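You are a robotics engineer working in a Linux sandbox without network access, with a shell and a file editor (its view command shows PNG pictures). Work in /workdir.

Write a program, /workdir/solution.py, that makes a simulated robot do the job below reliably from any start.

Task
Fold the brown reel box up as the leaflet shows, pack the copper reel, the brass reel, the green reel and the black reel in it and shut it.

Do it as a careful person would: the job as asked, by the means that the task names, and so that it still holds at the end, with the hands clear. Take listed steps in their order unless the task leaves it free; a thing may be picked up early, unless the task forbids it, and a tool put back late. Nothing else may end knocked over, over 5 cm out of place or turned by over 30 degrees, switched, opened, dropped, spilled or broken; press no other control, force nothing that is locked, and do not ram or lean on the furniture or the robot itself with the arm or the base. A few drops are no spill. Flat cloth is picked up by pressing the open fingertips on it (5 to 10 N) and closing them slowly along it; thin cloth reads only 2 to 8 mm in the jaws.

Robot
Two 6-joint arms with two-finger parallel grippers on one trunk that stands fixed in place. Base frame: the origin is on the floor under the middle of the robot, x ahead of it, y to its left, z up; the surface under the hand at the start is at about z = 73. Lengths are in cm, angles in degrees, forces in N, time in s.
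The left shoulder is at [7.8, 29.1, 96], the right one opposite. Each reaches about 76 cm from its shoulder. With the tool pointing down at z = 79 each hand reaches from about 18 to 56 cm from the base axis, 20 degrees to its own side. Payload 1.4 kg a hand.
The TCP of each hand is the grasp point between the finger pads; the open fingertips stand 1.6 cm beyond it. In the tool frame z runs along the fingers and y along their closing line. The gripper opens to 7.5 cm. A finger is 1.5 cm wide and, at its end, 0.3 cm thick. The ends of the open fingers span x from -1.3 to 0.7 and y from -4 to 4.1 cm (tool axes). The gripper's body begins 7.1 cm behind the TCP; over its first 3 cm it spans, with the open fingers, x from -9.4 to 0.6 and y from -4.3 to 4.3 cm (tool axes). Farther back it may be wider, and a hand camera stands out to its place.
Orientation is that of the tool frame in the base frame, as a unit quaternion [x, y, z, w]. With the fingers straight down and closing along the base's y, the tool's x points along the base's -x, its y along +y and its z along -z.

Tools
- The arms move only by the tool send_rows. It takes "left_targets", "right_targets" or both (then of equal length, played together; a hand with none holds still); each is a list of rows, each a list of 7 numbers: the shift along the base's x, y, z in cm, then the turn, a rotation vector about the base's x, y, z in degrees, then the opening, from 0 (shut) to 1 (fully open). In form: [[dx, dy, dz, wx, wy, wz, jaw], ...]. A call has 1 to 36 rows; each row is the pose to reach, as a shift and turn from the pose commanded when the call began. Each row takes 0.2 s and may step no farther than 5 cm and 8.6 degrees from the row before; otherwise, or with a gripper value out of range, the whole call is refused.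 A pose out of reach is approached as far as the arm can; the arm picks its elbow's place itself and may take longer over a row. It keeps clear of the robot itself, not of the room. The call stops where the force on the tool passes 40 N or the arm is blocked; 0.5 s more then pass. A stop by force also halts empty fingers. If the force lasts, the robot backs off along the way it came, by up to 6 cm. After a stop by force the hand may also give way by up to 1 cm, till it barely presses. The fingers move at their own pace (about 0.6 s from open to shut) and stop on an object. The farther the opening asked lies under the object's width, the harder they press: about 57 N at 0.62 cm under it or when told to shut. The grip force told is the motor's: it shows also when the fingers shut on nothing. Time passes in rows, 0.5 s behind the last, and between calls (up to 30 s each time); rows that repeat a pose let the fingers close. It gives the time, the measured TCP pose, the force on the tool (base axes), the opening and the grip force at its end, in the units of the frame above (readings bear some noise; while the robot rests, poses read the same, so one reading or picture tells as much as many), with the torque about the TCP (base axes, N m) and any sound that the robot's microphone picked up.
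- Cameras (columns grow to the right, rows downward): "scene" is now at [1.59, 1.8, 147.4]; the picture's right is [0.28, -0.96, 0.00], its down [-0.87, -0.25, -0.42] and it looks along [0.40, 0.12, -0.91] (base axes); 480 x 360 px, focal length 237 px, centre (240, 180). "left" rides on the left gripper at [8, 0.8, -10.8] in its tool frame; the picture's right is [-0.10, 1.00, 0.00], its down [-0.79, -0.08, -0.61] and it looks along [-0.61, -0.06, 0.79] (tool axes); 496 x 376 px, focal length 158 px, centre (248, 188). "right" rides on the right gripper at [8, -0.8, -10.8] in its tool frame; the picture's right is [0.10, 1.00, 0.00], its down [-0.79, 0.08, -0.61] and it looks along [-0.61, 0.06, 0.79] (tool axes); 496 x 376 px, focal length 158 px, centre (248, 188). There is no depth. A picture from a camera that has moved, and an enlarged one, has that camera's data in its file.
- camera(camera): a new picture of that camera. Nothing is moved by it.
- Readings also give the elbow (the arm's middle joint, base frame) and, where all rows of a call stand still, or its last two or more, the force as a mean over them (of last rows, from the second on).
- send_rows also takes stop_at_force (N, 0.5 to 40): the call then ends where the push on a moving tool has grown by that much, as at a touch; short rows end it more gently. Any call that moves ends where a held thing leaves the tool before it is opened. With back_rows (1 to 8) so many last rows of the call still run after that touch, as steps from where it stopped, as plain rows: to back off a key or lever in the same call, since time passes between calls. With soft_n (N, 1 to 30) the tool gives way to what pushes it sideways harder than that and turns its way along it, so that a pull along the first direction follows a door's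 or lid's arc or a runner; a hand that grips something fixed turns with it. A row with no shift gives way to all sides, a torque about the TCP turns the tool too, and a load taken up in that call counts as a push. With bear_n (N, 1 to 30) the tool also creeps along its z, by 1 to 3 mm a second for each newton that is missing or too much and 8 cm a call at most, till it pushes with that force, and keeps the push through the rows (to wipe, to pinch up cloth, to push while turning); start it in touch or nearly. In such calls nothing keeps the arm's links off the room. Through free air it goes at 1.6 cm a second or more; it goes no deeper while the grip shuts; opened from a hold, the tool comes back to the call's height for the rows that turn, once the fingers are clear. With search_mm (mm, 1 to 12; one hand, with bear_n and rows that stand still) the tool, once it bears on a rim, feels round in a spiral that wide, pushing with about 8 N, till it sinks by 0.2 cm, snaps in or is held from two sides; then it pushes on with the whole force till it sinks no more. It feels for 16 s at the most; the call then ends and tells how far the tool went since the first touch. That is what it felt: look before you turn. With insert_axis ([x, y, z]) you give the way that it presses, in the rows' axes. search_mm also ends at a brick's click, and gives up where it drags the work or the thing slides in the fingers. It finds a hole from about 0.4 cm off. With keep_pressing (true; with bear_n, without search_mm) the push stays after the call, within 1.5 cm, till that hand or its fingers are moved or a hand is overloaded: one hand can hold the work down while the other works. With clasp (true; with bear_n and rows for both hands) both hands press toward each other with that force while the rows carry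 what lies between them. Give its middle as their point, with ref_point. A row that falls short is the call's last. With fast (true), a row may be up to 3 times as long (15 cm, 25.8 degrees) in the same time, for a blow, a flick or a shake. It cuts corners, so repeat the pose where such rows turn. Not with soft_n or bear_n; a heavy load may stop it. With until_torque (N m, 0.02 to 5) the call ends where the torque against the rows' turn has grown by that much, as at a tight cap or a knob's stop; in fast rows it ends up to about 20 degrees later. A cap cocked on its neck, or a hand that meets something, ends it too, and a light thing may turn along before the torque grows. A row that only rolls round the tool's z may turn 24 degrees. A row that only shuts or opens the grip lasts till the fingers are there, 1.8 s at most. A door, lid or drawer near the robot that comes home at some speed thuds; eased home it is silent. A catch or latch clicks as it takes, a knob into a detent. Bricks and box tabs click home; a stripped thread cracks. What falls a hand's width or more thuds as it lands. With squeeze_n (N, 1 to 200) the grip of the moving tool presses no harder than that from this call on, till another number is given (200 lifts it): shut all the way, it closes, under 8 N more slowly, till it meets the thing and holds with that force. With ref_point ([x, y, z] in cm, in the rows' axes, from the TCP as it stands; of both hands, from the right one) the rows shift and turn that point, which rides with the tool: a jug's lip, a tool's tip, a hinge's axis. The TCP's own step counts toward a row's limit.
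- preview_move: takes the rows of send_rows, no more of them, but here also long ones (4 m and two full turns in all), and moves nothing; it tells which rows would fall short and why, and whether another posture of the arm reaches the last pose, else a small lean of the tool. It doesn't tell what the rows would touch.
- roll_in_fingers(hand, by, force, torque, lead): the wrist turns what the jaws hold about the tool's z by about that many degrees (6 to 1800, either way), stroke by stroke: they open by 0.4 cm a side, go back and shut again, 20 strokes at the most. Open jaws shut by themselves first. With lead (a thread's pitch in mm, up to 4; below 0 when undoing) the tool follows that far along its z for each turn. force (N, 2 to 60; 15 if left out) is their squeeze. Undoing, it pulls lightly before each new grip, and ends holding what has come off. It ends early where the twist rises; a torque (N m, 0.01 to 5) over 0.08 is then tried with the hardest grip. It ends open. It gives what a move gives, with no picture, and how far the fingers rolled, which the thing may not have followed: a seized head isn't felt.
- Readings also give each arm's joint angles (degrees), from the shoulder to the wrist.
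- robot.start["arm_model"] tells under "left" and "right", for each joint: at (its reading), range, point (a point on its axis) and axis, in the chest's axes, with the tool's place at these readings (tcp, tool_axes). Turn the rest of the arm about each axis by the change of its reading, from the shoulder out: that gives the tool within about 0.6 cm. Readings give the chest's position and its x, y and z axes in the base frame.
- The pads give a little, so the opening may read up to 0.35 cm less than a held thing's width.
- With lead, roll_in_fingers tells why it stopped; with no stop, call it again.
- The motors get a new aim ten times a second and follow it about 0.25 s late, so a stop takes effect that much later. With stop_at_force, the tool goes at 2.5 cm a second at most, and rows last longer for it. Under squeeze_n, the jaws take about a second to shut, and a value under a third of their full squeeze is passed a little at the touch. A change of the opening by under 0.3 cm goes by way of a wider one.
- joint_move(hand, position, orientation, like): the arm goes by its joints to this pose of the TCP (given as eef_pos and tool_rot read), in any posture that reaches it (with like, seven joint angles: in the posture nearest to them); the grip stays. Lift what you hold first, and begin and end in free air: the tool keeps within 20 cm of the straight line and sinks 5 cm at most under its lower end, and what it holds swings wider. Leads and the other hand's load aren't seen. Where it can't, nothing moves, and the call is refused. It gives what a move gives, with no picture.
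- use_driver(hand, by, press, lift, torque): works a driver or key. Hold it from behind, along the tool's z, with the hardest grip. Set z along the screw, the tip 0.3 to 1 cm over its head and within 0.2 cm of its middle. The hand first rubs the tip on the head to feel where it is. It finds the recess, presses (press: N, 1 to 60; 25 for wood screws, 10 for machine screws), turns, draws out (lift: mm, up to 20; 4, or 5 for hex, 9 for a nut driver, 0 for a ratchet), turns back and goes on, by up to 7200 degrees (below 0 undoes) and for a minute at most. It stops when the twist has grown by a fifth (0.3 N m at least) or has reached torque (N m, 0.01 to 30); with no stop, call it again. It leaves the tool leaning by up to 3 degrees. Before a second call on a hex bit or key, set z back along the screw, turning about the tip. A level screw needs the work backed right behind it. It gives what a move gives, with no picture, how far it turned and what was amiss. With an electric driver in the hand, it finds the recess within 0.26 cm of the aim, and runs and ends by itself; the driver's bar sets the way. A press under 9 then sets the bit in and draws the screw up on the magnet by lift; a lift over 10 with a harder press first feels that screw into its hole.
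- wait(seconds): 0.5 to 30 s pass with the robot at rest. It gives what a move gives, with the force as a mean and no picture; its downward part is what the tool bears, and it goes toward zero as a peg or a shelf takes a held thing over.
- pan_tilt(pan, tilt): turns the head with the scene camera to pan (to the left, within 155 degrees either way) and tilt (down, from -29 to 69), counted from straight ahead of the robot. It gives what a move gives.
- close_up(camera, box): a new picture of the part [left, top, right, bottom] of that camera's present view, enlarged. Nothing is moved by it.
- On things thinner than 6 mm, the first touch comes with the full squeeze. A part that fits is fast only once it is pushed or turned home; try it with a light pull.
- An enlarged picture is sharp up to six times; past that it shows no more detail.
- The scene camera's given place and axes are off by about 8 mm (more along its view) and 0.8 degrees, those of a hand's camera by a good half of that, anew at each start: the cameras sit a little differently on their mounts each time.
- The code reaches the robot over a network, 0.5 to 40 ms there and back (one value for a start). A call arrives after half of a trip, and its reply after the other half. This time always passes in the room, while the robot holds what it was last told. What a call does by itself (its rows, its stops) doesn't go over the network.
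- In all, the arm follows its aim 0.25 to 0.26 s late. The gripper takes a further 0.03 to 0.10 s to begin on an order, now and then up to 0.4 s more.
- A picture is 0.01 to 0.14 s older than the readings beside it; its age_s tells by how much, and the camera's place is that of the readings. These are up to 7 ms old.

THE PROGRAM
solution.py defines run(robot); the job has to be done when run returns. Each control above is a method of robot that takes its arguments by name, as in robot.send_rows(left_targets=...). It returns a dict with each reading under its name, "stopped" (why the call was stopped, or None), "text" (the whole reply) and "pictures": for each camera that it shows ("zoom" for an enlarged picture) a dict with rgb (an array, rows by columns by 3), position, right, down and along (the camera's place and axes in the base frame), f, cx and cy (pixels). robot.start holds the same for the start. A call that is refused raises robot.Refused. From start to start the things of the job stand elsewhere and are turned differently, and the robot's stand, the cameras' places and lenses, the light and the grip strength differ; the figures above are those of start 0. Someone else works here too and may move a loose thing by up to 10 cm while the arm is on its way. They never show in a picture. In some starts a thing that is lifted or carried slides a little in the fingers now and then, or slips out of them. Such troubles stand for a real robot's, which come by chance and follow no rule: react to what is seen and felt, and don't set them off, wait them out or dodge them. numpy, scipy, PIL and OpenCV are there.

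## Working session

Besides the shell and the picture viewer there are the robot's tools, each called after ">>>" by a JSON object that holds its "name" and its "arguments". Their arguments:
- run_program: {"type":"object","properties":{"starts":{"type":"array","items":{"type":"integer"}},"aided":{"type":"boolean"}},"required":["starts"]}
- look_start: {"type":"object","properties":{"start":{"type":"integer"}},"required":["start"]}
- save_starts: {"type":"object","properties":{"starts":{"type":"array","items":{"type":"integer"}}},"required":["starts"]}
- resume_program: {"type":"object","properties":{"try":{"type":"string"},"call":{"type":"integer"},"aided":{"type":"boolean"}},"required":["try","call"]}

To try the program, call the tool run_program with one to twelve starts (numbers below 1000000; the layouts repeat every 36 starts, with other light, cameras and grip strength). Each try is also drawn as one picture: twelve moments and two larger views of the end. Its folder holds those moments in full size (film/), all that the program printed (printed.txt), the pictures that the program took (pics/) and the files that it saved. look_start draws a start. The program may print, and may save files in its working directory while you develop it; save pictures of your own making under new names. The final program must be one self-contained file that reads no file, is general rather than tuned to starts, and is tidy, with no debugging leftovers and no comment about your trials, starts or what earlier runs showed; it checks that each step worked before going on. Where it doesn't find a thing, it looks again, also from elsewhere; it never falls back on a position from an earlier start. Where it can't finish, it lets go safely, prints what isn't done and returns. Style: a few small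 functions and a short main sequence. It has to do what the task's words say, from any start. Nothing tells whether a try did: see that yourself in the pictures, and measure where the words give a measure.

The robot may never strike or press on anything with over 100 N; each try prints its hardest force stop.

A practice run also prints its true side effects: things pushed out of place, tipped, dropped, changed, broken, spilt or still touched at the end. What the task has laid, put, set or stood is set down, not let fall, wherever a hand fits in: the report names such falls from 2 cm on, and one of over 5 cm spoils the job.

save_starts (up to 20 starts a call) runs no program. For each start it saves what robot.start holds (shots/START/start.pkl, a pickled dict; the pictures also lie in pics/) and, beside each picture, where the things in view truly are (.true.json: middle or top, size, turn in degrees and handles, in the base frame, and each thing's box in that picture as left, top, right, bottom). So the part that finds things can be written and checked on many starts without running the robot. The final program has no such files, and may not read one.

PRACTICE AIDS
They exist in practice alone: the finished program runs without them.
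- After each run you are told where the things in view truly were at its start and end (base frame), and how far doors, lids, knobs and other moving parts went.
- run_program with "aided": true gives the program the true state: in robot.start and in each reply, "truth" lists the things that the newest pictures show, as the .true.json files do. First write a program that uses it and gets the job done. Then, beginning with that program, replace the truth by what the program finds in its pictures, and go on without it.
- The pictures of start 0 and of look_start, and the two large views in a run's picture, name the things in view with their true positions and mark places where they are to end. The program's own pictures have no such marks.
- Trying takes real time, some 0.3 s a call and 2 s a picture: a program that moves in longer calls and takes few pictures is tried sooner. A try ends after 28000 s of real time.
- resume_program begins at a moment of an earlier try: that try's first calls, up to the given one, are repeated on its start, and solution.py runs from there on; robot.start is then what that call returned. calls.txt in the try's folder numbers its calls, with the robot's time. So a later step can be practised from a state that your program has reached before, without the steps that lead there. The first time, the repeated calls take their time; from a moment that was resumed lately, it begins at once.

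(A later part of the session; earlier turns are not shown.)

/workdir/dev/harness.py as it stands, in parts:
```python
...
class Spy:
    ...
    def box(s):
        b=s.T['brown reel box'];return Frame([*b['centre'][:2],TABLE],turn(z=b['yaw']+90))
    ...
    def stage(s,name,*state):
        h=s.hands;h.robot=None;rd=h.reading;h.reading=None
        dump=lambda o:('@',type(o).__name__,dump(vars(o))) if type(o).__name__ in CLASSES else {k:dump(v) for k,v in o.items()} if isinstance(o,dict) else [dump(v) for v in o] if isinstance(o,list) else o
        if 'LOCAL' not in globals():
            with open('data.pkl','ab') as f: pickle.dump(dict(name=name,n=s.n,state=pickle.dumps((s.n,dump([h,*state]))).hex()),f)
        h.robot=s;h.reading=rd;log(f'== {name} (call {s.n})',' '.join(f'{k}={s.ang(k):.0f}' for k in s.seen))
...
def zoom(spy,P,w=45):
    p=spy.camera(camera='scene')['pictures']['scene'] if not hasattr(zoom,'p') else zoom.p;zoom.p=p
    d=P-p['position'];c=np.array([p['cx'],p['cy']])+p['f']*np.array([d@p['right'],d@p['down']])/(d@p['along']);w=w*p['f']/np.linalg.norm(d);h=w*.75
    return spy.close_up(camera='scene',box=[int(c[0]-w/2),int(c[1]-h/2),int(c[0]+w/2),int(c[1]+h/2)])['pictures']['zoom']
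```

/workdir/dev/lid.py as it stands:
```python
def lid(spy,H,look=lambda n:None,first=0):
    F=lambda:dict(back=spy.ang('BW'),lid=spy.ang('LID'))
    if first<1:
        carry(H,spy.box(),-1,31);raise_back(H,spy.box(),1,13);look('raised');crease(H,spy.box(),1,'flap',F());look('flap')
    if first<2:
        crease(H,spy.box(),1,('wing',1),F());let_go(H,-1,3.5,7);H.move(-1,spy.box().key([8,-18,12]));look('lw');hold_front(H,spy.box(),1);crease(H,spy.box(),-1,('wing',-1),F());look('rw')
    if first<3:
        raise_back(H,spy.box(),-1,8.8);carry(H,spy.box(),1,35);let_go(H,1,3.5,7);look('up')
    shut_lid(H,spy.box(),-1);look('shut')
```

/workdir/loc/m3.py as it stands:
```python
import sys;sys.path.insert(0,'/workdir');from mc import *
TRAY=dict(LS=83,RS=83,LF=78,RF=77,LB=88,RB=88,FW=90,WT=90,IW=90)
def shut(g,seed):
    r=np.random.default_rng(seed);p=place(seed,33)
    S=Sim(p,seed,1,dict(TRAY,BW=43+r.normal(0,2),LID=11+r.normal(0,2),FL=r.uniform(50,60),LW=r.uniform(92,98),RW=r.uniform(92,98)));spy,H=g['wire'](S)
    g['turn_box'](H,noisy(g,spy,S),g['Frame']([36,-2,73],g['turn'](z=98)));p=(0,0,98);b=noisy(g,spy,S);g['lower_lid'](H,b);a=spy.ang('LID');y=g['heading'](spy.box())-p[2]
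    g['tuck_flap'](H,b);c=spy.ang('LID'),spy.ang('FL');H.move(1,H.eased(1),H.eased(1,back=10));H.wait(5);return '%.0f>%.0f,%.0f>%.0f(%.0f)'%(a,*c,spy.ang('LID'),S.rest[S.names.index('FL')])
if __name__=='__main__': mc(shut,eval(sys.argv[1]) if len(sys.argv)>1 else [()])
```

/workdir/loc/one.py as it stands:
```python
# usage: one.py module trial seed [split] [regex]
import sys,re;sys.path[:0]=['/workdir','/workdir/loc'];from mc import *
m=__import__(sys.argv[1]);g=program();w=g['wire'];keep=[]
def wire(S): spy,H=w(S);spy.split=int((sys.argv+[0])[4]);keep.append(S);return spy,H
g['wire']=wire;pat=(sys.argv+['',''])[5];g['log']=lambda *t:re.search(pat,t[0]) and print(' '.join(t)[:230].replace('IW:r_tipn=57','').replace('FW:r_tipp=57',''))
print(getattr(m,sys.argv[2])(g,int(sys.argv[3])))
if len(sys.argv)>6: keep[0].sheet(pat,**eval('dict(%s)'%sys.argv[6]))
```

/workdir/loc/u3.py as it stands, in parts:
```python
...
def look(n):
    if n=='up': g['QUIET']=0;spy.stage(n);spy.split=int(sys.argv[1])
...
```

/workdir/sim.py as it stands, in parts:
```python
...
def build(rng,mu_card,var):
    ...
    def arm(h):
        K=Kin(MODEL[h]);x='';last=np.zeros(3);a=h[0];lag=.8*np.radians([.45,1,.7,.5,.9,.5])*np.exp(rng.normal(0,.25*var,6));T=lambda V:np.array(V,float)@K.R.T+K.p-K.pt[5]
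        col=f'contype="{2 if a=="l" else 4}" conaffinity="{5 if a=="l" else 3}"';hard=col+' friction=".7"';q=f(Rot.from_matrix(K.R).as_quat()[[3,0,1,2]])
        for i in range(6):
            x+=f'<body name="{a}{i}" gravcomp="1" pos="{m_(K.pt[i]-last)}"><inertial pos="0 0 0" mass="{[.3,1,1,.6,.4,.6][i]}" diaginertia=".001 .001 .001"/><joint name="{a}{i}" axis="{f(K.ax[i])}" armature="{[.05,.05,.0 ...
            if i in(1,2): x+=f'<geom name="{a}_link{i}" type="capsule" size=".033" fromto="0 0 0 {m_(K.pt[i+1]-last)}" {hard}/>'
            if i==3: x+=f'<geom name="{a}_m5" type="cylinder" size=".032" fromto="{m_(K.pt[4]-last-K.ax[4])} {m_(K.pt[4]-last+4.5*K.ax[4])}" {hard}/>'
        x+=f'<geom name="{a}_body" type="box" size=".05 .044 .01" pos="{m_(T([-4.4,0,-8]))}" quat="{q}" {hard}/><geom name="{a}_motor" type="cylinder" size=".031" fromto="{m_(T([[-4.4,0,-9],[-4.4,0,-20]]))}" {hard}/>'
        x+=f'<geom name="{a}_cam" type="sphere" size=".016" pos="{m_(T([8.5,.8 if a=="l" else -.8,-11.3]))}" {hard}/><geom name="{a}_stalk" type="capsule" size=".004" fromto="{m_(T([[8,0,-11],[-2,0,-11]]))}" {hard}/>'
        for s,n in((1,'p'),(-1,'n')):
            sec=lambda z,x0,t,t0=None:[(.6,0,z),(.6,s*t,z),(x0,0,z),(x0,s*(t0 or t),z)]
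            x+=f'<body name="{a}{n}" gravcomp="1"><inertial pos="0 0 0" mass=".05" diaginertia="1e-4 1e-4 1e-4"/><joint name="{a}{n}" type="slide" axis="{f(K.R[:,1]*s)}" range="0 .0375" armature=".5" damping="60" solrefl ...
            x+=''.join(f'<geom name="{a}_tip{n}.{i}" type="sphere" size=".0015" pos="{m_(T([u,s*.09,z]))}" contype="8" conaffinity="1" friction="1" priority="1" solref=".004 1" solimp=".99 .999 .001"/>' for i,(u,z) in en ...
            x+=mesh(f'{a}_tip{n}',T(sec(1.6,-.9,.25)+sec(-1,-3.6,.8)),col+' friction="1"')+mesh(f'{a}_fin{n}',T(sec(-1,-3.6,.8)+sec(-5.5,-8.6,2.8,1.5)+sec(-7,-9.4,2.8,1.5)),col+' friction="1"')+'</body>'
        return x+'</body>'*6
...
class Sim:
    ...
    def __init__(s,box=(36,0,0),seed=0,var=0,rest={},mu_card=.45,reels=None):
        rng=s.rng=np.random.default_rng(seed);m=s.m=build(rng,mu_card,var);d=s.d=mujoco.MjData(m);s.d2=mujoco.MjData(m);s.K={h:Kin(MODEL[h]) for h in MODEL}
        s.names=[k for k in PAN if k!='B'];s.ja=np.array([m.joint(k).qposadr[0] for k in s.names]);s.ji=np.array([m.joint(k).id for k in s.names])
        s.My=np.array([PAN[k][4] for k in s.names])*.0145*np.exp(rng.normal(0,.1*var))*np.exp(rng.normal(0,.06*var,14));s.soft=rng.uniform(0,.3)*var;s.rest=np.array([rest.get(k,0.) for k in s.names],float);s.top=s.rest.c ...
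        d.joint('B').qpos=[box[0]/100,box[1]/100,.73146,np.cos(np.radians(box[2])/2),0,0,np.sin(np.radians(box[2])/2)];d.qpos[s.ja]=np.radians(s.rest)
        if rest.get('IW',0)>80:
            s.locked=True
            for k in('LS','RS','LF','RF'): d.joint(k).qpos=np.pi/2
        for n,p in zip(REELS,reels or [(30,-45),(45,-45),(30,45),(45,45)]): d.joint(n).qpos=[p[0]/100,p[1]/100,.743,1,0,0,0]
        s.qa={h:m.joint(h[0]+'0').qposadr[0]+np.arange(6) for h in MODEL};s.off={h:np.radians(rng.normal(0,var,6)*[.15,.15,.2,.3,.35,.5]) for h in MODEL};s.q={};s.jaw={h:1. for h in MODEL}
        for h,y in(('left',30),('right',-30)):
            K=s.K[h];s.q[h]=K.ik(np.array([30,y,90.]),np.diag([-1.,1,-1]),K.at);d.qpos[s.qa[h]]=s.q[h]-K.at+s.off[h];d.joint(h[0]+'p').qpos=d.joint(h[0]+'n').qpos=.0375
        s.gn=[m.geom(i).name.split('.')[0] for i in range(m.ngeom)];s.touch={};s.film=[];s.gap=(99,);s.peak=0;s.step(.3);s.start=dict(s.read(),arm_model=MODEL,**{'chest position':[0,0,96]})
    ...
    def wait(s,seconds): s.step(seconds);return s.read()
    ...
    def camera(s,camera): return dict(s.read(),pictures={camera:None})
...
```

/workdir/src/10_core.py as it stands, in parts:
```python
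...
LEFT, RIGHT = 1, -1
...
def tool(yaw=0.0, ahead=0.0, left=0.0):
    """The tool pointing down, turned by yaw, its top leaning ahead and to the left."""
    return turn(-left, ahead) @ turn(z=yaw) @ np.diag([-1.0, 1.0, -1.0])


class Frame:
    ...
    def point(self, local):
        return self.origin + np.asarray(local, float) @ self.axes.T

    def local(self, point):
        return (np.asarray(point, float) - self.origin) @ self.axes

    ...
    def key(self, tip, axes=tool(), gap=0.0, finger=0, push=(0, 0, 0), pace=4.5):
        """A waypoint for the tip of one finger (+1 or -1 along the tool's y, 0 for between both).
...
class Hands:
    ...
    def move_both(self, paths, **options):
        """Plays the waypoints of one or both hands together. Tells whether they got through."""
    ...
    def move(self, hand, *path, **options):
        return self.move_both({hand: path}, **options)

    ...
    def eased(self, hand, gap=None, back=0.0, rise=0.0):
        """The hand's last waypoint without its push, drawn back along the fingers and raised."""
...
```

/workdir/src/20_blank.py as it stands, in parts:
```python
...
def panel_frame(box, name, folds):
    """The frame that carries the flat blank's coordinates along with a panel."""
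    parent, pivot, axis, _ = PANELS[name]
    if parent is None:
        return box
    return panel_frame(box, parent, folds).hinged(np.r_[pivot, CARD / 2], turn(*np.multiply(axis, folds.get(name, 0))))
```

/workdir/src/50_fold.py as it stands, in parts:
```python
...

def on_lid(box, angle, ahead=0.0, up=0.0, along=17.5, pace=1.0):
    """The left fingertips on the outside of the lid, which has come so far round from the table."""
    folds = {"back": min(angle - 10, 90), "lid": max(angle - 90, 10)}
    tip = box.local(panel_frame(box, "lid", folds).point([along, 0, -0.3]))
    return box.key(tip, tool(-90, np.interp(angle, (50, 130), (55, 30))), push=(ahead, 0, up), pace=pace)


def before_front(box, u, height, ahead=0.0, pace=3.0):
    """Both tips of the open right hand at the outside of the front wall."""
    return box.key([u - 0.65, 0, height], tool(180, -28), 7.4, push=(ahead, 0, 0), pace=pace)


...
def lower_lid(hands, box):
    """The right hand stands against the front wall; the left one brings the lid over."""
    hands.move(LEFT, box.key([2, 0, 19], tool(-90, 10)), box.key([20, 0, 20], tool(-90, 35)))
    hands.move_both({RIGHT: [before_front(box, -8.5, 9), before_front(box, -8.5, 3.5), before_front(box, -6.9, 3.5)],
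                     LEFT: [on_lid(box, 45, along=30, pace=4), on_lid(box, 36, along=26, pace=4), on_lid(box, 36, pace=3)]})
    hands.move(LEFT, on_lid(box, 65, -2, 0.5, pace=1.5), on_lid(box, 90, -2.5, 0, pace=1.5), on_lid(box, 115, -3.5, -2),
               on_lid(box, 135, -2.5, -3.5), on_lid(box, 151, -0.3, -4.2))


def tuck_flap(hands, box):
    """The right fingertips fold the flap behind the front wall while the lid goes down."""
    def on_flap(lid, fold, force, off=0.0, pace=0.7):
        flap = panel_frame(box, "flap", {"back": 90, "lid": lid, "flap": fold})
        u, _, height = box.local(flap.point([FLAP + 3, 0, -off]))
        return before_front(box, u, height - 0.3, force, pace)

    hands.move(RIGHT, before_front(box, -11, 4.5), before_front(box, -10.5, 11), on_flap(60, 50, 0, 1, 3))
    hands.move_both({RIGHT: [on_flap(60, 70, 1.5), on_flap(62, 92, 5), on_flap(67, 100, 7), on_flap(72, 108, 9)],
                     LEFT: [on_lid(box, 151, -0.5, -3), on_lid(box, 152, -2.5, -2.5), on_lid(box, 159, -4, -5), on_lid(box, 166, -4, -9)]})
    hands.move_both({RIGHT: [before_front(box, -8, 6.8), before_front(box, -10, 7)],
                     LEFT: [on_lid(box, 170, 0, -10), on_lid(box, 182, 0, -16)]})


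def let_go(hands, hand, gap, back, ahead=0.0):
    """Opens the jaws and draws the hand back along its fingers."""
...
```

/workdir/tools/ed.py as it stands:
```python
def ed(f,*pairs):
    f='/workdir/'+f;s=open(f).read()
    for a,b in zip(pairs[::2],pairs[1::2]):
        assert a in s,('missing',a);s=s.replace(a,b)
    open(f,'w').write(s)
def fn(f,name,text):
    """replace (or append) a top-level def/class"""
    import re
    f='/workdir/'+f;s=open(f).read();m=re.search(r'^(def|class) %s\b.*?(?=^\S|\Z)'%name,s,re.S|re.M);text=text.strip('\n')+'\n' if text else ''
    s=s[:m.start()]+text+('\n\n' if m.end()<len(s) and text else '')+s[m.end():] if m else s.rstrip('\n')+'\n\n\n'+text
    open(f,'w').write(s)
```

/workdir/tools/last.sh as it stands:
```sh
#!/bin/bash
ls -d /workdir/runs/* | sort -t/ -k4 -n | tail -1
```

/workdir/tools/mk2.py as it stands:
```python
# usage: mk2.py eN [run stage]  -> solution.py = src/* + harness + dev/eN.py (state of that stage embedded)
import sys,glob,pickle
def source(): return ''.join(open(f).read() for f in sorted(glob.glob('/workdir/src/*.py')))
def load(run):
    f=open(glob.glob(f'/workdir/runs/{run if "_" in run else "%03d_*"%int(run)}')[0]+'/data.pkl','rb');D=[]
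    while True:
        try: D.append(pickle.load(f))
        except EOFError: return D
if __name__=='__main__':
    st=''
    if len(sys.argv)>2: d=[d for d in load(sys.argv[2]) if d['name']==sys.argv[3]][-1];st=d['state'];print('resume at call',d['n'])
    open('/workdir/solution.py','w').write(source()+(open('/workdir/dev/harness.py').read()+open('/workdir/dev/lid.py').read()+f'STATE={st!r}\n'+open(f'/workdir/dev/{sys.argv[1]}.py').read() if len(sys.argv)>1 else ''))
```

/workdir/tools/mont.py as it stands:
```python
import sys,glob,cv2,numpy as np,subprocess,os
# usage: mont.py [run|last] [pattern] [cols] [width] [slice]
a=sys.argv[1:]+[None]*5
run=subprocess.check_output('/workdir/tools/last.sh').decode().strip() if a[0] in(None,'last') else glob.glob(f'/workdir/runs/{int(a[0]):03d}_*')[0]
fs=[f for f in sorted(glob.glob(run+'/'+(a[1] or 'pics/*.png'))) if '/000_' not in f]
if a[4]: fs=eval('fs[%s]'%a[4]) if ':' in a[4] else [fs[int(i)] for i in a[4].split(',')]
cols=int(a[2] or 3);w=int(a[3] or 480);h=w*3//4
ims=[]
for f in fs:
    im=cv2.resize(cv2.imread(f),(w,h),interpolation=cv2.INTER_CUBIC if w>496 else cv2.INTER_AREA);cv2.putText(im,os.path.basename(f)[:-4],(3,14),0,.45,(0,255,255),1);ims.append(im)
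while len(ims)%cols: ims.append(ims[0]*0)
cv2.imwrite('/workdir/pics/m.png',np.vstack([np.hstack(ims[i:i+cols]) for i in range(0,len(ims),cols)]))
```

View /workdir/pics/m.png

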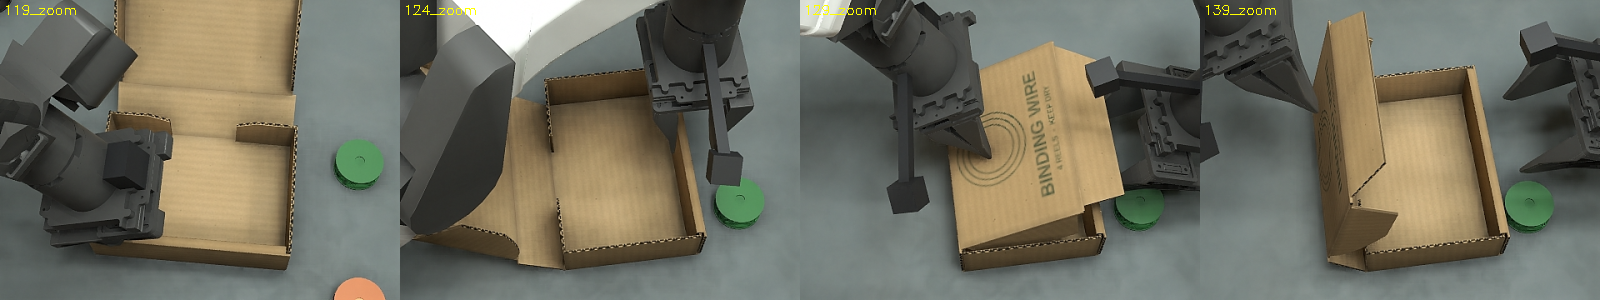

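```bash
cd /workdir && PYTHONPATH=tools python3 - <<'E'
from ed import *
f='src/50_fold.py'
ed('sim.py','*.0145*np.exp(rng.normal(0,.1*var))','*.0125*np.exp(rng.normal(0,.16*var))')
ed(f,'along=17.5, pace=1.0','along=20.0, pace=1.5','''on_lid(box, 65, -2, 0.5, pace=1.5), on_lid(box, 90, -2.5, 0, pace=1.5), on_lid(box, 115, -3.5, -2),
               on_lid(box, 135, -2.5, -3.5), on_lid(box, 151, -0.3, -4.2))''','''on_lid(box, 65, -1.5, 0.5, pace=2), on_lid(box, 90, -2, 0, pace=2), on_lid(box, 115, -2.3, -1.2),
               on_lid(box, 135, -1.8, -2), on_lid(box, 150, -0.5, -2.5))''')
fn(f,'tuck_flap','''
def tuck_flap(hands, box):
    """The right fingertips take over the flap and steer it behind the front wall; the left hand backs the box."""
    def behind(u, height, ahead=0.0):
        return box.key([u, 0, height], tool(-90, 30), push=(ahead, 0, 0), pace=3)

    hands.move(RIGHT, before_front(box, -11, 4.5), before_front(box, -10.5, 11.8), before_front(box, -7.2, 11.8),
               before_front(box, -6.4, 9.3, 0, 2.3, 1))
    hands.move(LEFT, behind(1.5, 11), behind(8, 7.5), behind(8, 4), behind(7.2, 4))
    hands.move_both({RIGHT: [before_front(box, -5.3, 8.5, 3.5, 3, 0.5), before_front(box, -4.6, 8, 6, 3, 0.5), before_front(box, -4.8, 5.8, 6, 5, 0.6)],
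                     LEFT: [behind(7.2, 4, -2), behind(7.2, 4, -4.5), behind(7.2, 4, -4.5)]})
    hands.move_both({RIGHT: [before_front(box, -5.7, 5.8, 1.5, 5)], LEFT: [behind(7.2, 4), behind(8.2, 4), behind(8, 7.5), behind(1, 9.5), on_lid(box, 169, 0, -3)]})
    hands.move_both({RIGHT: [before_front(box, -6, 6), before_front(box, -8, 6.8), before_front(box, -10, 7)],
                     LEFT: [on_lid(box, 170, 0, -4), on_lid(box, 176, 0, -6), on_lid(box, 180, 0, -9)]})
''')
fn(f,'before_front','''
def before_front(box, u, height, ahead=0.0, down=0.0, pace=3.0):
    """Both tips of the open right hand at the outside of the front wall."""
    return box.key([u - 0.65, 0, height], tool(180, -28), 7.4, push=(ahead, 0, -down), pace=pace)
''')
E
python3 loc/m3.py "[(),[('-4.6, 8, 6','-4.1, 8, 6'),('-4.8, 5.8','-4.3, 5.8')],[('-4.6, 8, 6','-5.1, 8, 6'),('-4.8, 5.8','-5.2, 5.8')],[('-6.4, 9.3','-6, 9.5'),('-7.2, 11.8','-6.7, 12')]]"; python3 loc/one.py m3 shut 1 3 'tuck' "views=[(188,5)],span=26,at=(0,0,7),cols=5,W=300"| cut -c1-220|tail -15
```

```text
[] 59>92,86>94(61) 59>92,86>95(56) 58>89,-21>45(13) 59>87,20>44(40) 57>92,86>81(62) 58>69,94>40(60) 58>86,24>43(43) 58>92,86>89(61) 59>86,28>43(44) 57>86,30>43(46)
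['-4.1, 8, 6', '-4.3, 5.8'] 59>92,86>85(66) 59>88,1>45(21) 58>88,5>45(23) 59>87,21>44(41) 57>92,86>48(64) 58>92,86>88(64) 58>88,4>45(26) 58>92,86>48(66) 59>86,26>44(42) 57>92,86>83(62)
['-5.1, 8, 6', '-5.2, 5.8'] 59>92,86>95(57) 59>92,86>96(53) 58>93,86>95(59) 59>86,23>44(42) 57>92,86>85(61) 58>92,86>95(57) 58>93,85>95(56) 58>89,-17>45(15) 59>93,86>96(54) 57>93,85>95(58)
['-6, 9.5', '-6.7, 12'] 59>92,86>95(57) 59>93,86>96(53) 58>93,86>95(59) 59>92,86>95(59) 57>92,86>87(61) 58>93,86>95(57) 58>93,85>96(56) 58>92,86>94(59) 59>86,25>44(41) 57>93,85>95(57)
#30 tuck_flap.6 t=29 box(36.6,-2.1,0.0;99/0) |r F6 w7.40 LID:l_tipn=3
#31 tuck_flap.9 t=30 FL=59 |r F5 w7.40 LID:l_tipn=2
#32 tuck_flap.12 t=31 BW=88 LID=66 FL=64 |r F6 w7.40 FL:r_tipp=2
#33 tuck_flap.3 t=32 LID=67 |l F7 w-0.05 FL:r_tipn=2
#34 tuck_flap.6 t=33 |l F4 w-0.05 FL:r_tipn=2
#35 tuck_flap.9 t=33 LID=69 |l F7 w-0.05 
#36 tuck_flap.3 t=34 BW=84 LID=71 FL=85 |l F7 w-0.05 |r F8 w7.40 BW:l_tipn=5 FL:r_tipp=4 FL:r_tipn=4
#37 tuck_flap.6 t=35 box(36.8,-2.0,0.0;99/0) LID=74 FL=106 |l F8 w-0.05 |r F11 w7.40 BW:l_tipn=8 FL:r_tipp=6 FL:r_tipn=6 LB:LW=3 RB:RW=2
#38 tuck_flap.9 t=36 BW=85 LID=80 |l F8 w-0.05 |r e0.2,-0.4,-0.0 F13 w7.39 BW:l_tipn=7 FL:r_tipp=5 FL:r_tipn=6 LB:LW=2 RB:RW=2
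#39 tuck_flap.3 t=37 FL=93 |l F4 w-0.05 |r F7 w7.39 BW:l_tipn=6 FL:r_tipp=4 FL:r_tipn=6 LB:LW=3 RB:RW=2 FL:IW=4
#40 tuck_flap.6 t=38 |l F8 w-0.05 |r F7 w7.39 FL:IW=3 LB:LW=2
#41 tuck_flap.9 t=39 |l F9 w-0.05 |r F7 w7.39 FL:IW=4 LB:LW=2 LID:l_tipp=5
#42 tuck_flap.12 t=40 LID=85 |l e-0.4,1.1,-0.6 F11 w-0.05 |r F7 w7.39 FL:IW=4 LID:l_tipp=5
#43 tuck_flap.3 t=41 RB=92 BW=90 LID=92 FL=86 |l e-0.3,0.8,-0.4 F13 w-0.05 |r F4 w7.40 FL:IW=4 BW:LB=2 LID:l_tipp=17 LB:LW=2 LB:LID=3 LID:RB=2 B:FL=8
59>92,86>96(56)
```

View /workdir/pics/m.png

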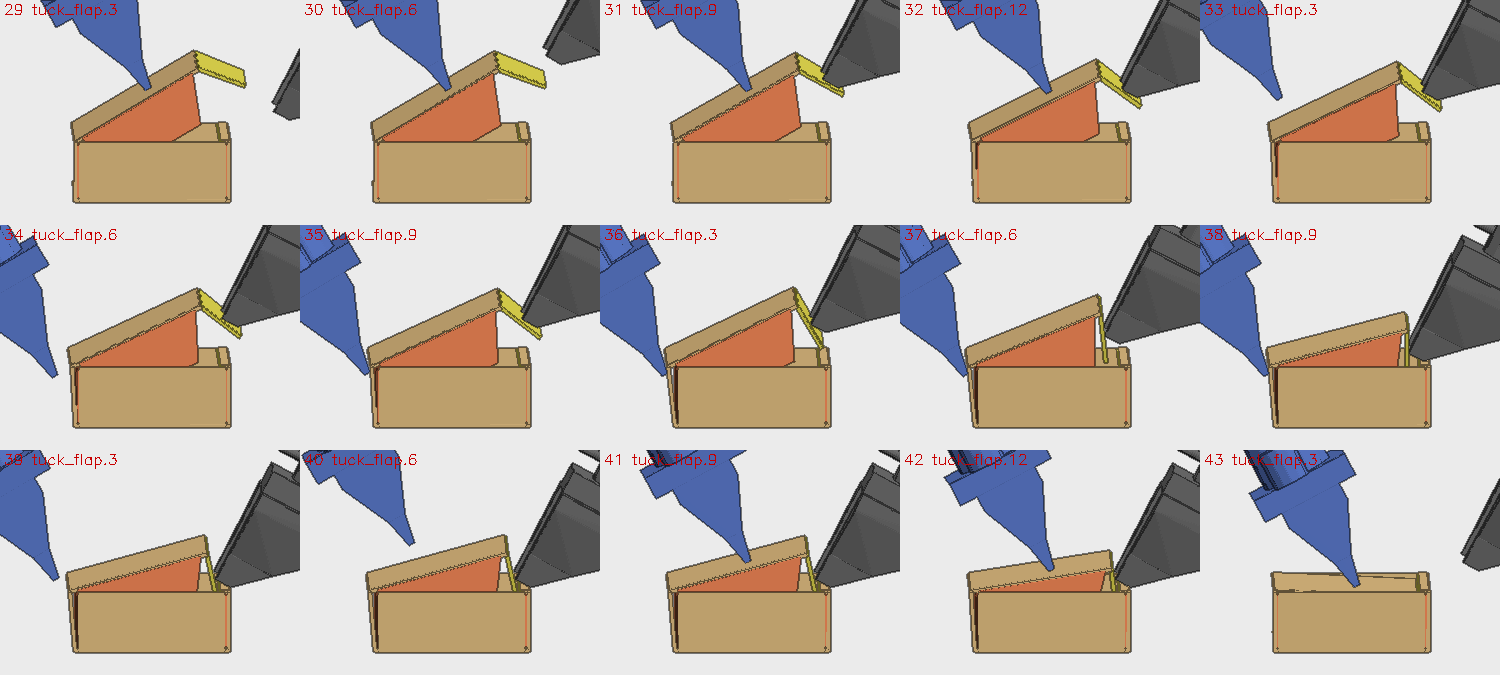

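```bash
cd /workdir && PYTHONPATH=tools python3 - <<'E'
from ed import *
f='src/50_fold.py'
ed(f,'-6.4, 9.3','-5.9, 9.7','-7.2, 11.8','-6.5, 12','-5.3, 8.5','-5.1, 9','-4.6, 8, 6','-4.7, 8.3, 5.5','-4.8, 5.8, 6','-5.1, 5.8, 5.5')
E
python3 loc/m3.py "[(),[('-4.7, 8.3','-4.2, 8.3'),('-5.1, 5.8','-4.6, 5.8')],[('-4.7, 8.3','-5.2, 8.3'),('-5.1, 5.8','-5.6, 5.8')],[('-5.9, 9.7','-5.6, 9.8'),('-6.5, 12','-6.1, 12')]]"
cat > dev/e3.py <<'E'
def run(robot):
  try:
    spy=Spy(robot);H,=spy.load();spy.strict=1;look=lambda n:(zoom(spy,spy.box().point([2,0,3]),40),spy.stage(n));spy.camera(camera='scene')
    b=spy.box();lower_lid(H,b);spy.split=4;tuck_flap(H,b);spy.split=0;H.wait(4)
    H.move(1,H.eased(1),H.eased(1,back=14));look('shut');H.wait(5);H.wait(10)
  except GiveUp: zoom(spy,spy.box().point([8,0,3]),58)
E
python3 tools/mk2.py e3 43 turned
```

```text
[] 59>92,86>96(53) 59>93,86>96(53) 58>93,86>95(59) 59>92,86>95(58) 57>92,86>90(60) 58>92,86>95(56) 58>93,85>95(54) 58>92,86>95(58) 59>86,25>44(41) 57>93,85>95(56)
['-4.2, 8.3', '-4.6, 5.8'] 59>92,86>95(58) 59>93,86>96(53) 58>93,86>95(59) 59>92,86>95(59) 57>92,86>88(61) 58>93,86>95(58) 58>93,85>95(55) 58>92,86>94(59) 59>86,26>44(42) 57>93,85>95(57)
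['-5.2, 8.3', '-5.6, 5.8'] 59>92,86>96(52) 59>87,21>44(38) 58>93,86>95(58) 59>86,23>44(42) 57>88,6>45(21) 58>93,86>96(55) 58>93,85>95(54) 58>93,86>95(58) 59>86,28>46(43) 57>86,29>43(45)
['-5.6, 9.8', '-6.1, 12'] 59>92,86>96(52) 59>87,18>45(36) 58>93,86>95(58) 59>92,86>95(58) 57>89,-19>45(15) 58>93,86>96(56) 58>94,85>96(54) 58>92,86>95(58) 59>86,28>47(44) 57>93,85>95(56)
resume at call 96
```

>>> {"name": "resume_program", "arguments": {"try": "043_start0", "call": 96, "aided": true}}

```text
start 0: the program ran to its end; ended at 288 s after 22 calls; force stops 0; side effects: none; picture: runs/044_start0/film.png
truly, at the start (base frame, cm): brown reel box middle [38.1, 4.8, 73.1], turned -96.0 degrees; copper reel middle [19.8, -11.7, 74.0], turned -4.0 degrees; brown reel box inside top [38.3, 4.8, 73.3], turned -96.0 degrees; brass reel middle [21.8, 30.1, 74.0], turned -62.0 degrees; green reel middle [32.0, -16.0, 74.0], turned -86.0 degrees; black reel middle [53.9, 26.8, 74.0], turned -71.0 degrees; brown reel box right side middle [36.9, -6.9, 73.1], turned to 0.0 degrees (shut 90.0, open 0.0); brown reel box right front ear middle [27.7, -5.9, 73.1], turned to -0.0 degrees (shut 90.0, open 0.0); brown reel box right back ear middle [46.0, -7.8, 73.1], turned to 0.0 degrees (shut 90.0, open 0.0); brown reel box front wall middle [28.9, 5.7, 73.1], turned to -0.0 degrees (shut 90.0, open 0.0); brown reel box left front ear middle [30.1, 17.4, 73.1], turned to -0.0 degrees (shut 90.0, open 0.0); brown reel box wall top middle [26.1, 6.0, 73.1], turned to -0.0 degrees (shut 90.0, open 0.0); brown reel box inner wall middle [23.2, 6.3, 73.1], turned to -0.0 degrees (shut 90.0, open 0.0); brown reel box left side middle [39.3, 16.4, 73.1], turned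 to 0.0 degrees (shut 90.0, open 0.0); brown reel box back wall middle [47.3, 3.8, 73.1], turned to -0.0 degrees (shut 90.0, open 0.0); brown reel box right lid wing middle [55.1, -7.7, 73.1], turned to 0.0 degrees (shut 90.0, open 0.0)
truly, at the end (base frame, cm): brown reel box middle [37.0, -5.9, 73.1], turned 4.0 degrees; copper reel middle [19.0, -12.8, 74.0], turned -4.0 degrees; brown reel box inside top [37.0, -5.8, 73.3], turned 4.0 degrees; brass reel middle [21.8, 30.1, 74.0], turned -62.0 degrees; green reel middle [33.3, -15.4, 74.0], turned -80.0 degrees; black reel middle [53.9, 26.8, 74.0], turned -71.0 degrees; brown reel box lid flap middle [36.4, 2.4, 91.4], turned to -5.9 degrees (shut 90.0, open 0.0); brown reel box wall top middle [37.5, -12.3, 78.3], turned to 79.7 degrees (shut 90.0, open 0.0); brown reel box inner wall middle [37.5, -11.9, 75.9], turned to 99.3 degrees (shut 90.0, open 0.0); brown reel box front wall middle [37.5, -12.6, 75.7], turned to 89.5 degrees (shut 90.0, open 0.0); brown reel box lid middle [36.4, 3.2, 83.2], turned to 46.2 degrees (shut 90.0, open 0.0); brown reel box left lid wing middle [27.8, 0.7, 83.3], turned to 89.8 degrees (shut 90.0, open 0.0); brown reel box right side middle [46.2, -5.3, 75.7], turned to 88.9 degrees (shut 90.0, open 0.0); brown reel box left side middle [27.9, -6.6, 75.7], turned to 89.7 degrees (shut 90.0, open 0.0); brown reel box right lid wing middle [45.1, 1.9, 83.3], turned to 93.0 degrees (shut 90.0, open 0.0); brown reel box right back ear middle [42.9, 0.9, 75.8], turned to 88.9 degrees (shut 90.0, open 0.0)
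truly, parts that move: brown reel box right side turns from 90 (shut) to 0 (open) degrees: 0 at the start, 0 to 88.9 on the way, 88.9 at the end; brown reel box right front ear turns from 90 (shut) to 0 (open) degrees: -0 at the start, -0 to -0 on the way, -0 at the end; brown reel box right back ear turns from 90 (shut) to 0 (open) degrees: 0 at the start, 0 to 90.3 on the way, 88.9 at the end; brown reel box front wall turns from 90 (shut) to 0 (open) degrees: -0 at the start, -0 to 90.4 on the way, 89.5 at the end; brown reel box left front ear turns from 90 (shut) to 0 (open) degrees: -0 at the start, -0 to -0 on the way, -0 at the end; brown reel box wall top turns from 90 (shut) to 0 (open) degrees: -0 at the start, -0 to 81 on the way, 79.7 at the end; brown reel box inner wall turns from 90 (shut) to 0 (open) degrees: -0 at the start, -0 to 100.1 on the way, 99.3 at the end; brown reel box left side turns from 90 (shut) to 0 (open) degrees: 0 at the start, 0 to 89.8 on the way, 89.7 at the end
```

```bash
cd /workdir && cat $(tools/last.sh)/log.txt | cut -c1-200; python3 tools/mont.py last 'pics/*zoom*.png' 1 480 -1:
```

```text
#98 lower_lid t=244 box(36.5,-1.8,0.0;98/0) RS=89 LS=90 RB=89 LB=89 FW=90 WT=80 IW=99 BW=39 LID=8 FL=48 RW=93 LW=90 |l F3 w0.00 
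#99 lower_lid t=248 |l F2 w0.00 |r F2 w7.46 
#100 lower_lid t=251 BW=90 LID=60 |l e-0.3,0.9,-0.9 F4 w0.00 
#101 tuck_flap.4 t=253 |r F1 w7.46 
#102 tuck_flap.8 t=254 |r F2 w7.46 
#103 tuck_flap.12 t=255 LID=64 FL=56 |r e-0.2,-0.3,-0.6 F2 w7.46 
#104 tuck_flap.4 t=256 |l F3 w0.00 
#105 tuck_flap.8 t=257 |l F1 w0.00 
#106 tuck_flap.4 t=259 BW=89 LID=68 FL=90 |l F6 w0.00 |r F6 w7.47 
#107 tuck_flap.8 t=260 box(36.7,-4.8,0.4;96/3) BW=59 LID=35 |l F2 w0.00 |r F2 w7.47 
#108 tuck_flap.12 t=261 |l e0.4,-1.3,0.5 F2 w0.00 |r e-1.1,0.4,-1.0 F1 w7.47 
#109 tuck_flap.4 t=262 box(37.0,-5.2,0.0;94/0) BW=49 FL=50 |l F2 w0.00 |r F2 w7.47 
#110 tuck_flap.8 t=264 BW=87 LID=48 |l F4 w0.00 |r F1 w7.47 
#111 tuck_flap.12 t=265 box(37.1,-5.5,0.0;94/0) BW=90 LID=45 FL=54 |l e-0.4,1.5,0.8 F16 w0.00 |r e-1.0,-0.6,-1.4 F3 w7.47 
#112 tuck_flap.4 t=266 LID=81 FL=-47 |l e-0.4,0.7,0.1 F12 w0.00 |r e-0.5,-0.5,-0.6 F3 w7.47 
#113 run(w) t=270 
#114 run t=272 box(37.0,-5.9,0.0;94/0) LID=46 FL=-6 |l F2 w0.00 
== shut (call 116) RS=89 LS=90 RB=90 LB=89 FW=90 WT=80 IW=99 BW=90 LID=46 FL=-6 RW=93 LW=90
#117 run(w) t=278 
#118 run(w) t=288 
```

View /workdir/pics/m.png

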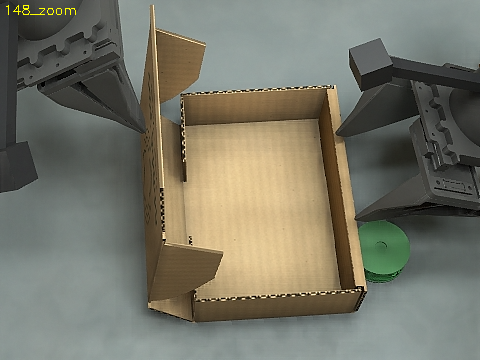

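```bash
cd /workdir; PYTHONPATH=tools python3 - <<'E'
from ed import *
f='src/50_fold.py'
ed('sim.py','*.0125*np.exp','*.011*np.exp',"sec(-1,-3.6,.8)),col+' friction=\"1\"')","sec(-1,-3.6,.8)),col+' friction=\".7\"')")
ed(f,'on_lid(box, 150, -0.5, -2.5))','on_lid(box, 148, -0.5, -2.5))')
fn(f,'tuck_flap','''
def tuck_flap(hands, box):
    """The right fingertips fold the flap behind the front wall while the lid goes down."""
    hands.move(RIGHT, before_front(box, -11, 4.5), before_front(box, -10.5, 12), before_front(box, -6.5, 12.2))
    hands.move_both({RIGHT: [before_front(box, -5.8, 10.2, 0.5, 1, 1), before_front(box, -4.9, 9.3, 3, 1.5, 0.5), before_front(box, -4.5, 8.5, 4.5, 1.5, 0.5)],
                     LEFT: [on_lid(box, 148, -0.5, -2), on_lid(box, 148, -2, -2), on_lid(box, 151, -3, -2.5)]})
    hands.move_both({RIGHT: [before_front(box, -5, 5.9, 4.5, 1.5, 0.6)], LEFT: [on_lid(box, 166, -2.5, -5)]})
    hands.move_both({RIGHT: [before_front(box, -6, 6), before_front(box, -8, 6.8), before_front(box, -10, 7)],
                     LEFT: [on_lid(box, 168, 0, -5), on_lid(box, 174, 0, -6), on_lid(box, 180, 0, -8)]})
''')
E
python3 loc/m3.py "[(),[('-4.5, 8.5','-4, 8.5'),('-5, 5.9','-4.5, 5.9')],[('-4.5, 8.5','-5, 8.5'),('-5, 5.9','-5.5, 5.9')]]"; sed -i 's/spy.split=4/spy.split=3/' dev/e3.py
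python3 tools/mk2.py e3 43 turned
```

```text
[] 57>91,1>57(25) 57>87,20>51(37) 56>87,23>48(42) 58>87,21>48(40) 55>86,25>48(44) 57>87,17>51(37) 56>87,22>48(39) 56>87,23>48(41) 57>86,26>46(42) 55>86,24>48(42)
['-4, 8.5', '-4.5, 5.9'] 57>91,1>58(25) 57>87,18>53(36) 56>87,22>49(41) 58>87,19>50(39) 55>87,23>49(42) 57>89,8>52(31) 56>87,21>50(38) 56>87,21>50(40) 57>86,25>50(41) 55>87,20>50(39)
['-5, 8.5', '-5.5, 5.9'] 57>91,1>55(25) 57>87,22>49(38) 56>87,23>47(41) 58>87,20>47(40) 55>86,28>47(45) 57>87,16>51(36) 56>86,24>47(41) 56>86,26>48(43) 57>86,28>45(43) 55>86,26>46(43)
resume at call 96
```

>>> {"name": "resume_program", "arguments": {"try": "043_start0", "call": 96, "aided": true}}

```text
start 0: the program ran to its end; ended at 283 s after 19 calls; force stops 0; side effects: reel box flap is still touched; picture: runs/045_start0/film.png
truly, at the start (base frame, cm): brown reel box middle [38.1, 4.8, 73.1], turned -96.0 degrees; copper reel middle [19.8, -11.7, 74.0], turned -4.0 degrees; brown reel box inside top [38.3, 4.8, 73.3], turned -96.0 degrees; brass reel middle [21.8, 30.1, 74.0], turned -62.0 degrees; green reel middle [32.0, -16.0, 74.0], turned -86.0 degrees; black reel middle [53.9, 26.8, 74.0], turned -71.0 degrees; brown reel box right side middle [36.9, -6.9, 73.1], turned to 0.0 degrees (shut 90.0, open 0.0); brown reel box right front ear middle [27.7, -5.9, 73.1], turned to -0.0 degrees (shut 90.0, open 0.0); brown reel box right back ear middle [46.0, -7.8, 73.1], turned to 0.0 degrees (shut 90.0, open 0.0); brown reel box front wall middle [28.9, 5.7, 73.1], turned to -0.0 degrees (shut 90.0, open 0.0); brown reel box left front ear middle [30.1, 17.4, 73.1], turned to -0.0 degrees (shut 90.0, open 0.0); brown reel box wall top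 middle [26.1, 6.0, 73.1], turned to -0.0 degrees (shut 90.0, open 0.0); brown reel box inner wall middle [23.2, 6.3, 73.1], turned to -0.0 degrees (shut 90.0, open 0.0); brown reel box left side middle [39.3, 16.4, 73.1], turned to 0.0 degrees (shut 90.0, open 0.0); brown reel box back wall middle [47.3, 3.8, 73.1], turned to -0.0 degrees (shut 90.0, open 0.0); brown reel box right lid wing middle [55.1, -7.7, 73.1], turned to 0.0 degrees (shut 90.0, open 0.0)
truly, at the end (base frame, cm): brown reel box middle [36.0, -0.1, 73.1], turned 9.0 degrees; copper reel middle [19.0, -12.8, 74.0], turned -4.0 degrees; brown reel box inside top [36.0, 0.1, 73.3], turned 9.0 degrees; brass reel middle [21.8, 30.1, 74.0], turned -62.0 degrees; green reel middle [33.3, -13.7, 74.0], turned -85.0 degrees; black reel middle [53.9, 26.8, 74.0], turned -71.0 degrees; brown reel box lid flap middle [35.4, 3.9, 90.3], turned to 30.7 degrees (shut 90.0, open 0.0); brown reel box wall top middle [37.0, -6.3, 78.3], turned to 79.8 degrees (shut 90.0, open 0.0); brown reel box front wall middle [37.1, -6.6, 75.7], turned to 89.5 degrees (shut 90.0, open 0.0); brown reel box inner wall middle [37.0, -5.9, 75.9], turned to 99.3 degrees (shut 90.0, open 0.0); brown reel box lid middle [34.8, 7.4, 83.2], turned to 53.7 degrees (shut 90.0, open 0.0); brown reel box right lid wing middle [43.6, 6.9, 82.8], turned to 92.8 degrees (shut 90.0, open 0.0); brown reel box left lid wing middle [26.5, 4.2, 82.8], turned to 89.8 degrees (shut 90.0, open 0.0); brown reel box right side middle [45.1, 1.4, 75.7], turned to 89.1 degrees (shut 90.0, open 0.0); brown reel box left side middle [27.0, -1.5, 75.7], turned to 89.7 degrees (shut 90.0, open 0.0); brown reel box back wall middle [34.7, 8.0, 75.3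], turned to 55.2 degrees (shut 90.0, open 0.0)
truly, parts that move: brown reel box right side turns from 90 (shut) to 0 (open) degrees: 0 at the start, 0 to 89.1 on the way, 89.1 at the end; brown reel box right front ear turns from 90 (shut) to 0 (open) degrees: -0 at the start, -0 to -0 on the way, -0 at the end; brown reel box right back ear turns from 90 (shut) to 0 (open) degrees: 0 at the start, 0 to 90.1 on the way, 88.3 at the end; brown reel box front wall turns from 90 (shut) to 0 (open) degrees: -0 at the start, -0 to 89.6 on the way, 89.5 at the end; brown reel box left front ear turns from 90 (shut) to 0 (open) degrees: -0 at the start, -0 to -0 on the way, -0 at the end; brown reel box wall top turns from 90 (shut) to 0 (open) degrees: -0 at the start, -0 to 79.8 on the way, 79.8 at the end; brown reel box inner wall turns from 90 (shut) to 0 (open) degrees: -0 at the start, -0 to 99.3 on the way, 99.3 at the end; brown reel box left side turns from 90 (shut) to 0 (open) degrees: 0 at the start, 0 to 89.7 on the way, 89.7 at the end
```

```bash
cd /workdir && cat $(tools/last.sh)/log.txt | cut -c1-200; python3 tools/mont.py last 'pics/*zoom*.png' 1 480 -1:
```

```text
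#98 lower_lid t=244 box(36.5,-1.8,0.0;98/0) RS=89 LS=90 RB=89 LB=89 FW=90 WT=80 IW=99 BW=39 LID=8 RW=93 LW=90 |l F1 w0.00 
#99 lower_lid t=248 |l F1 w0.00 |r F2 w7.46 
#100 lower_lid t=251 BW=90 LID=59 |l e-0.3,0.8,-0.9 F3 w0.00 
#101 tuck_flap.3 t=252 |r F1 w7.46 
#102 tuck_flap.6 t=254 |r F1 w7.46 
#103 tuck_flap.9 t=254 |r F1 w7.46 
#104 tuck_flap.3 t=256 |l F1 w0.00 |r F3 w7.46 
#105 tuck_flap.6 t=257 box(36.2,-0.4,0.0;99/0) LID=64 |l F2 w0.00 |r F3 w7.46 
#106 tuck_flap.9 t=258 box(36.0,0.4,0.0;99/0) LID=68 |l e0.2,-0.1,-0.5 F4 w0.00 |r e-0.4,0.7,0.1 F3 w7.46 
#107 tuck_flap.3 t=259 box(35.9,0.7,0.0;100/0) LID=77 |l F3 w0.00 |r F2 w7.46 
#108 tuck_flap.6 t=260 LID=82 |l e0.1,0.0,-0.9 F2 w0.00 |r e-0.6,0.9,-0.0 F0 w7.46 
#109 tuck_flap.3 t=261 LID=87 |l e-0.1,0.5,-0.0 F12 w0.00 |r F1 w7.46 
#110 run(w) t=265 
#111 run t=267 box(36.0,0.0,0.0;99/0) BW=56 LID=54 |l F2 w0.00 
== shut (call 113) RS=89 LS=90 RB=88 LB=89 FW=90 WT=80 IW=99 BW=56 LID=54 RW=93 LW=90
#114 run(w) t=273 FL=31 
#115 run(w) t=283 
```

View /workdir/pics/m.png

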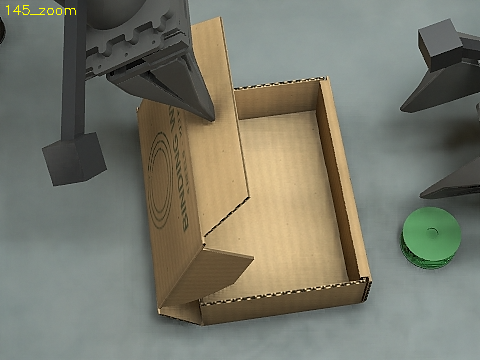

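```bash
cd /workdir; PYTHONPATH=tools python3 - <<'E'
from ed import *
f='src/50_fold.py'
fn(f,'on_lid','''
def on_lid(box, angle, ahead=0.0, up=0.0, gap=0.0, along=17.5, pace=1.2):
    """The left hand's nearer fingertip on the outside of the lid, which has come so far round from the table."""
    folds = {"back": min(angle - 10, 90), "lid": max(angle - 90, 10)}
    tip = box.local(panel_frame(box, "lid", folds).point([along, 0, -0.3]))
    return box.key(tip, tool(-90, np.interp(angle, (50, 145, 165, 180), (55, 47, 38, 30))), gap, -1, (ahead, 0, up), pace)
''')
ed(f,'''on_lid(box, 65, -1.5, 0.5, pace=2), on_lid(box, 90, -2, 0, pace=2), on_lid(box, 115, -2.3, -1.2),
               on_lid(box, 135, -1.8, -2), on_lid(box, 148, -0.5, -2.5))''','''on_lid(box, 65, -1.5, 0.5), on_lid(box, 90, -2.3), on_lid(box, 115, -3, -1.5, 4),
               on_lid(box, 135, -2.5, -2.5, 7.4), on_lid(box, 147, -0.5, -3.8, 7.4))''')
fn(f,'tuck_flap','''
def tuck_flap(hands, box):
    """The right fingertips fold the flap behind the front wall; the left hand's farther finger backs the box."""
    hands.move(RIGHT, before_front(box, -11, 4.5), before_front(box, -10.5, 12.5), before_front(box, -6.5, 12.7))
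    hands.move_both({RIGHT: [before_front(box, -5.8, 10.2, 0.5, 1, 1), before_front(box, -4.9, 9.2, 3, 1.5, 0.5), before_front(box, -4.5, 8.4, 4.5, 1.5, 0.5)],
                     LEFT: [on_lid(box, 147, -0.5, -3, 7), on_lid(box, 147, -2, -2.5, 7), on_lid(box, 150, -3, -3, 7)]})
    hands.move_both({RIGHT: [before_front(box, -5, 5.9, 4.5, 1.5, 0.6)], LEFT: [on_lid(box, 167, -2.5, -7, 7)]})
    hands.move_both({RIGHT: [before_front(box, -6, 6), before_front(box, -8, 6.8), before_front(box, -10, 7)],
                     LEFT: [on_lid(box, 169, 0, -7, 7), on_lid(box, 175, 0, -9, 7), on_lid(box, 180, 0, -11, 7)]})
''')
E
python3 loc/m3.py "[(),[('-4.5, 8.4','-4, 8.4'),('-5, 5.9','-4.5, 5.9')],[('-4.5, 8.4','-5, 8.4'),('-5, 5.9','-5.5, 5.9')],[('0, height], tool(180','0, height+.7], tool(180')],[('0, height], tool(180','0, height-.7], tool(180')]]"; python3 loc/one.py m3 shut 1 3 'tuck' "views=[(188,5)],span=26,at=(0,0,7),cols=6,W=260"| cut -c1-220|tail -11
```

```text
[] 55>87,15>44(34) 54>87,22>45(38)!cam 54>69,98>38(58) 56>86,25>44(43) 51>92,86>89(61) 53>86,24>44(41) 53>86,30>43(44)!cam 53>94,84>95(58) 51>22,53>22(54)!cam 47>20,56>20(56)
['-4, 8.4', '-4.5, 5.9'] 55>87,15>44(33) 54>87,22>45(38)!cam 54>86,30>43(46) 56>86,26>43(44) 51>92,86>87(62) 53>69,98>38(56) 53>86,28>43(43)!cam 53>94,84>95(58) 51>23,54>22(54)!cam 47>20,56>20(56)
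['-5, 8.4', '-5.5, 5.9'] 55>87,14>44(33) 54>86,24>45(40)!cam 54>86,32>43(48) 56>86,27>44(44) 51>93,85>92(60) 53>86,25>44(42) 53>86,31>43(45)!cam 53>95,83>95(58) 51>21,53>22(53)!cam 47>18,55>20(56)
['0, height+.7], tool(180'] 56>87,14>44(33) 55>86,24>43(40) 53>93,85>95(58) 55>86,29>44(46) 52>92,86>87(62) 55>69,98>38(56) 53>85,33>43(47) 54>93,85>94(58) 53>69,97>38(54) 51>94,85>94(59)
['0, height-.7], tool(180'] 40>77,-5>37(21)!cam 34>58,36>27(37)!cam 49>94,84>96(58)!cam 51>86,28>43(45) 30>10,55>10(55)!cam 32>13,44>13(44)!cam 33>17,47>17(48)!cam 31>12,52>12(52)!cam 30>10,48>10(48)!cam 34>12,36>12(36)!cam
#30 tuck_flap.3 t=29 |r F3 w7.40 LID:l_tipn=5
#31 tuck_flap.6 t=30 LID=55 |r F6 w7.40 LID:l_tipn=4
#32 tuck_flap.9 t=31 |r F7 w7.40 LID:l_tipn=4
#33 tuck_flap.3 t=32 BW=87 LID=63 FL=65 |l F3 w7.00 |r F6 w7.40 LID:l_tipn=4 FL:r_tipn=3
#34 tuck_flap.6 t=33 box(36.6,-1.8,0.0;98/0) BW=84 LID=71 FL=72 |l F3 w7.00 |r F8 w7.40 LID:l_tipn=6 FL:r_tipn=5 FL:r_tipp=4
#35 tuck_flap.9 t=34 box(36.5,-1.2,0.0;98/0) LID=75 FL=76 |l e0.0,0.6,-1.1 F8 w7.01/1 |r F9 w7.40 LID:l_tipn=5 FL:r_tipp=4 FL:r_tipn=6 LB:LW=3 RB:RW=2 BW:l_tipp=5
#36 tuck_flap.3 t=35 box(36.6,-0.9,0.0;99/0) BW=86 LID=85 FL=52 |l F10 w7.01/1 |r F5 w7.40 BW:l_tipp=4 LID:l_tipn=6 FL:r_tipp=5 LB:LW=3 RB:RW=2 FL:r_tipn=4
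#37 tuck_flap.6 t=36 BW=90 FL=40 |l e-0.0,0.7,-1.0 F11 w7.02/2 |r e-0.2,0.8,0.6 F6 w7.40 BW:l_tipp=4 LID:l_tipn=6 FL:r_tipp=2 FL:r_tipn=4 FL:WT=3
#38 tuck_flap.3 t=37 RB=92 LB=92 LID=87 FL=22 |l e0.0,0.8,0.1 F20 w7.01/1 |r F4 w7.40 FL:WT=6 BW:LB=4 BW:RB=4 BW:l_tipp=3 LID:l_tipn=18 FL:r_tipn=2
53>87,22>45(38)
```

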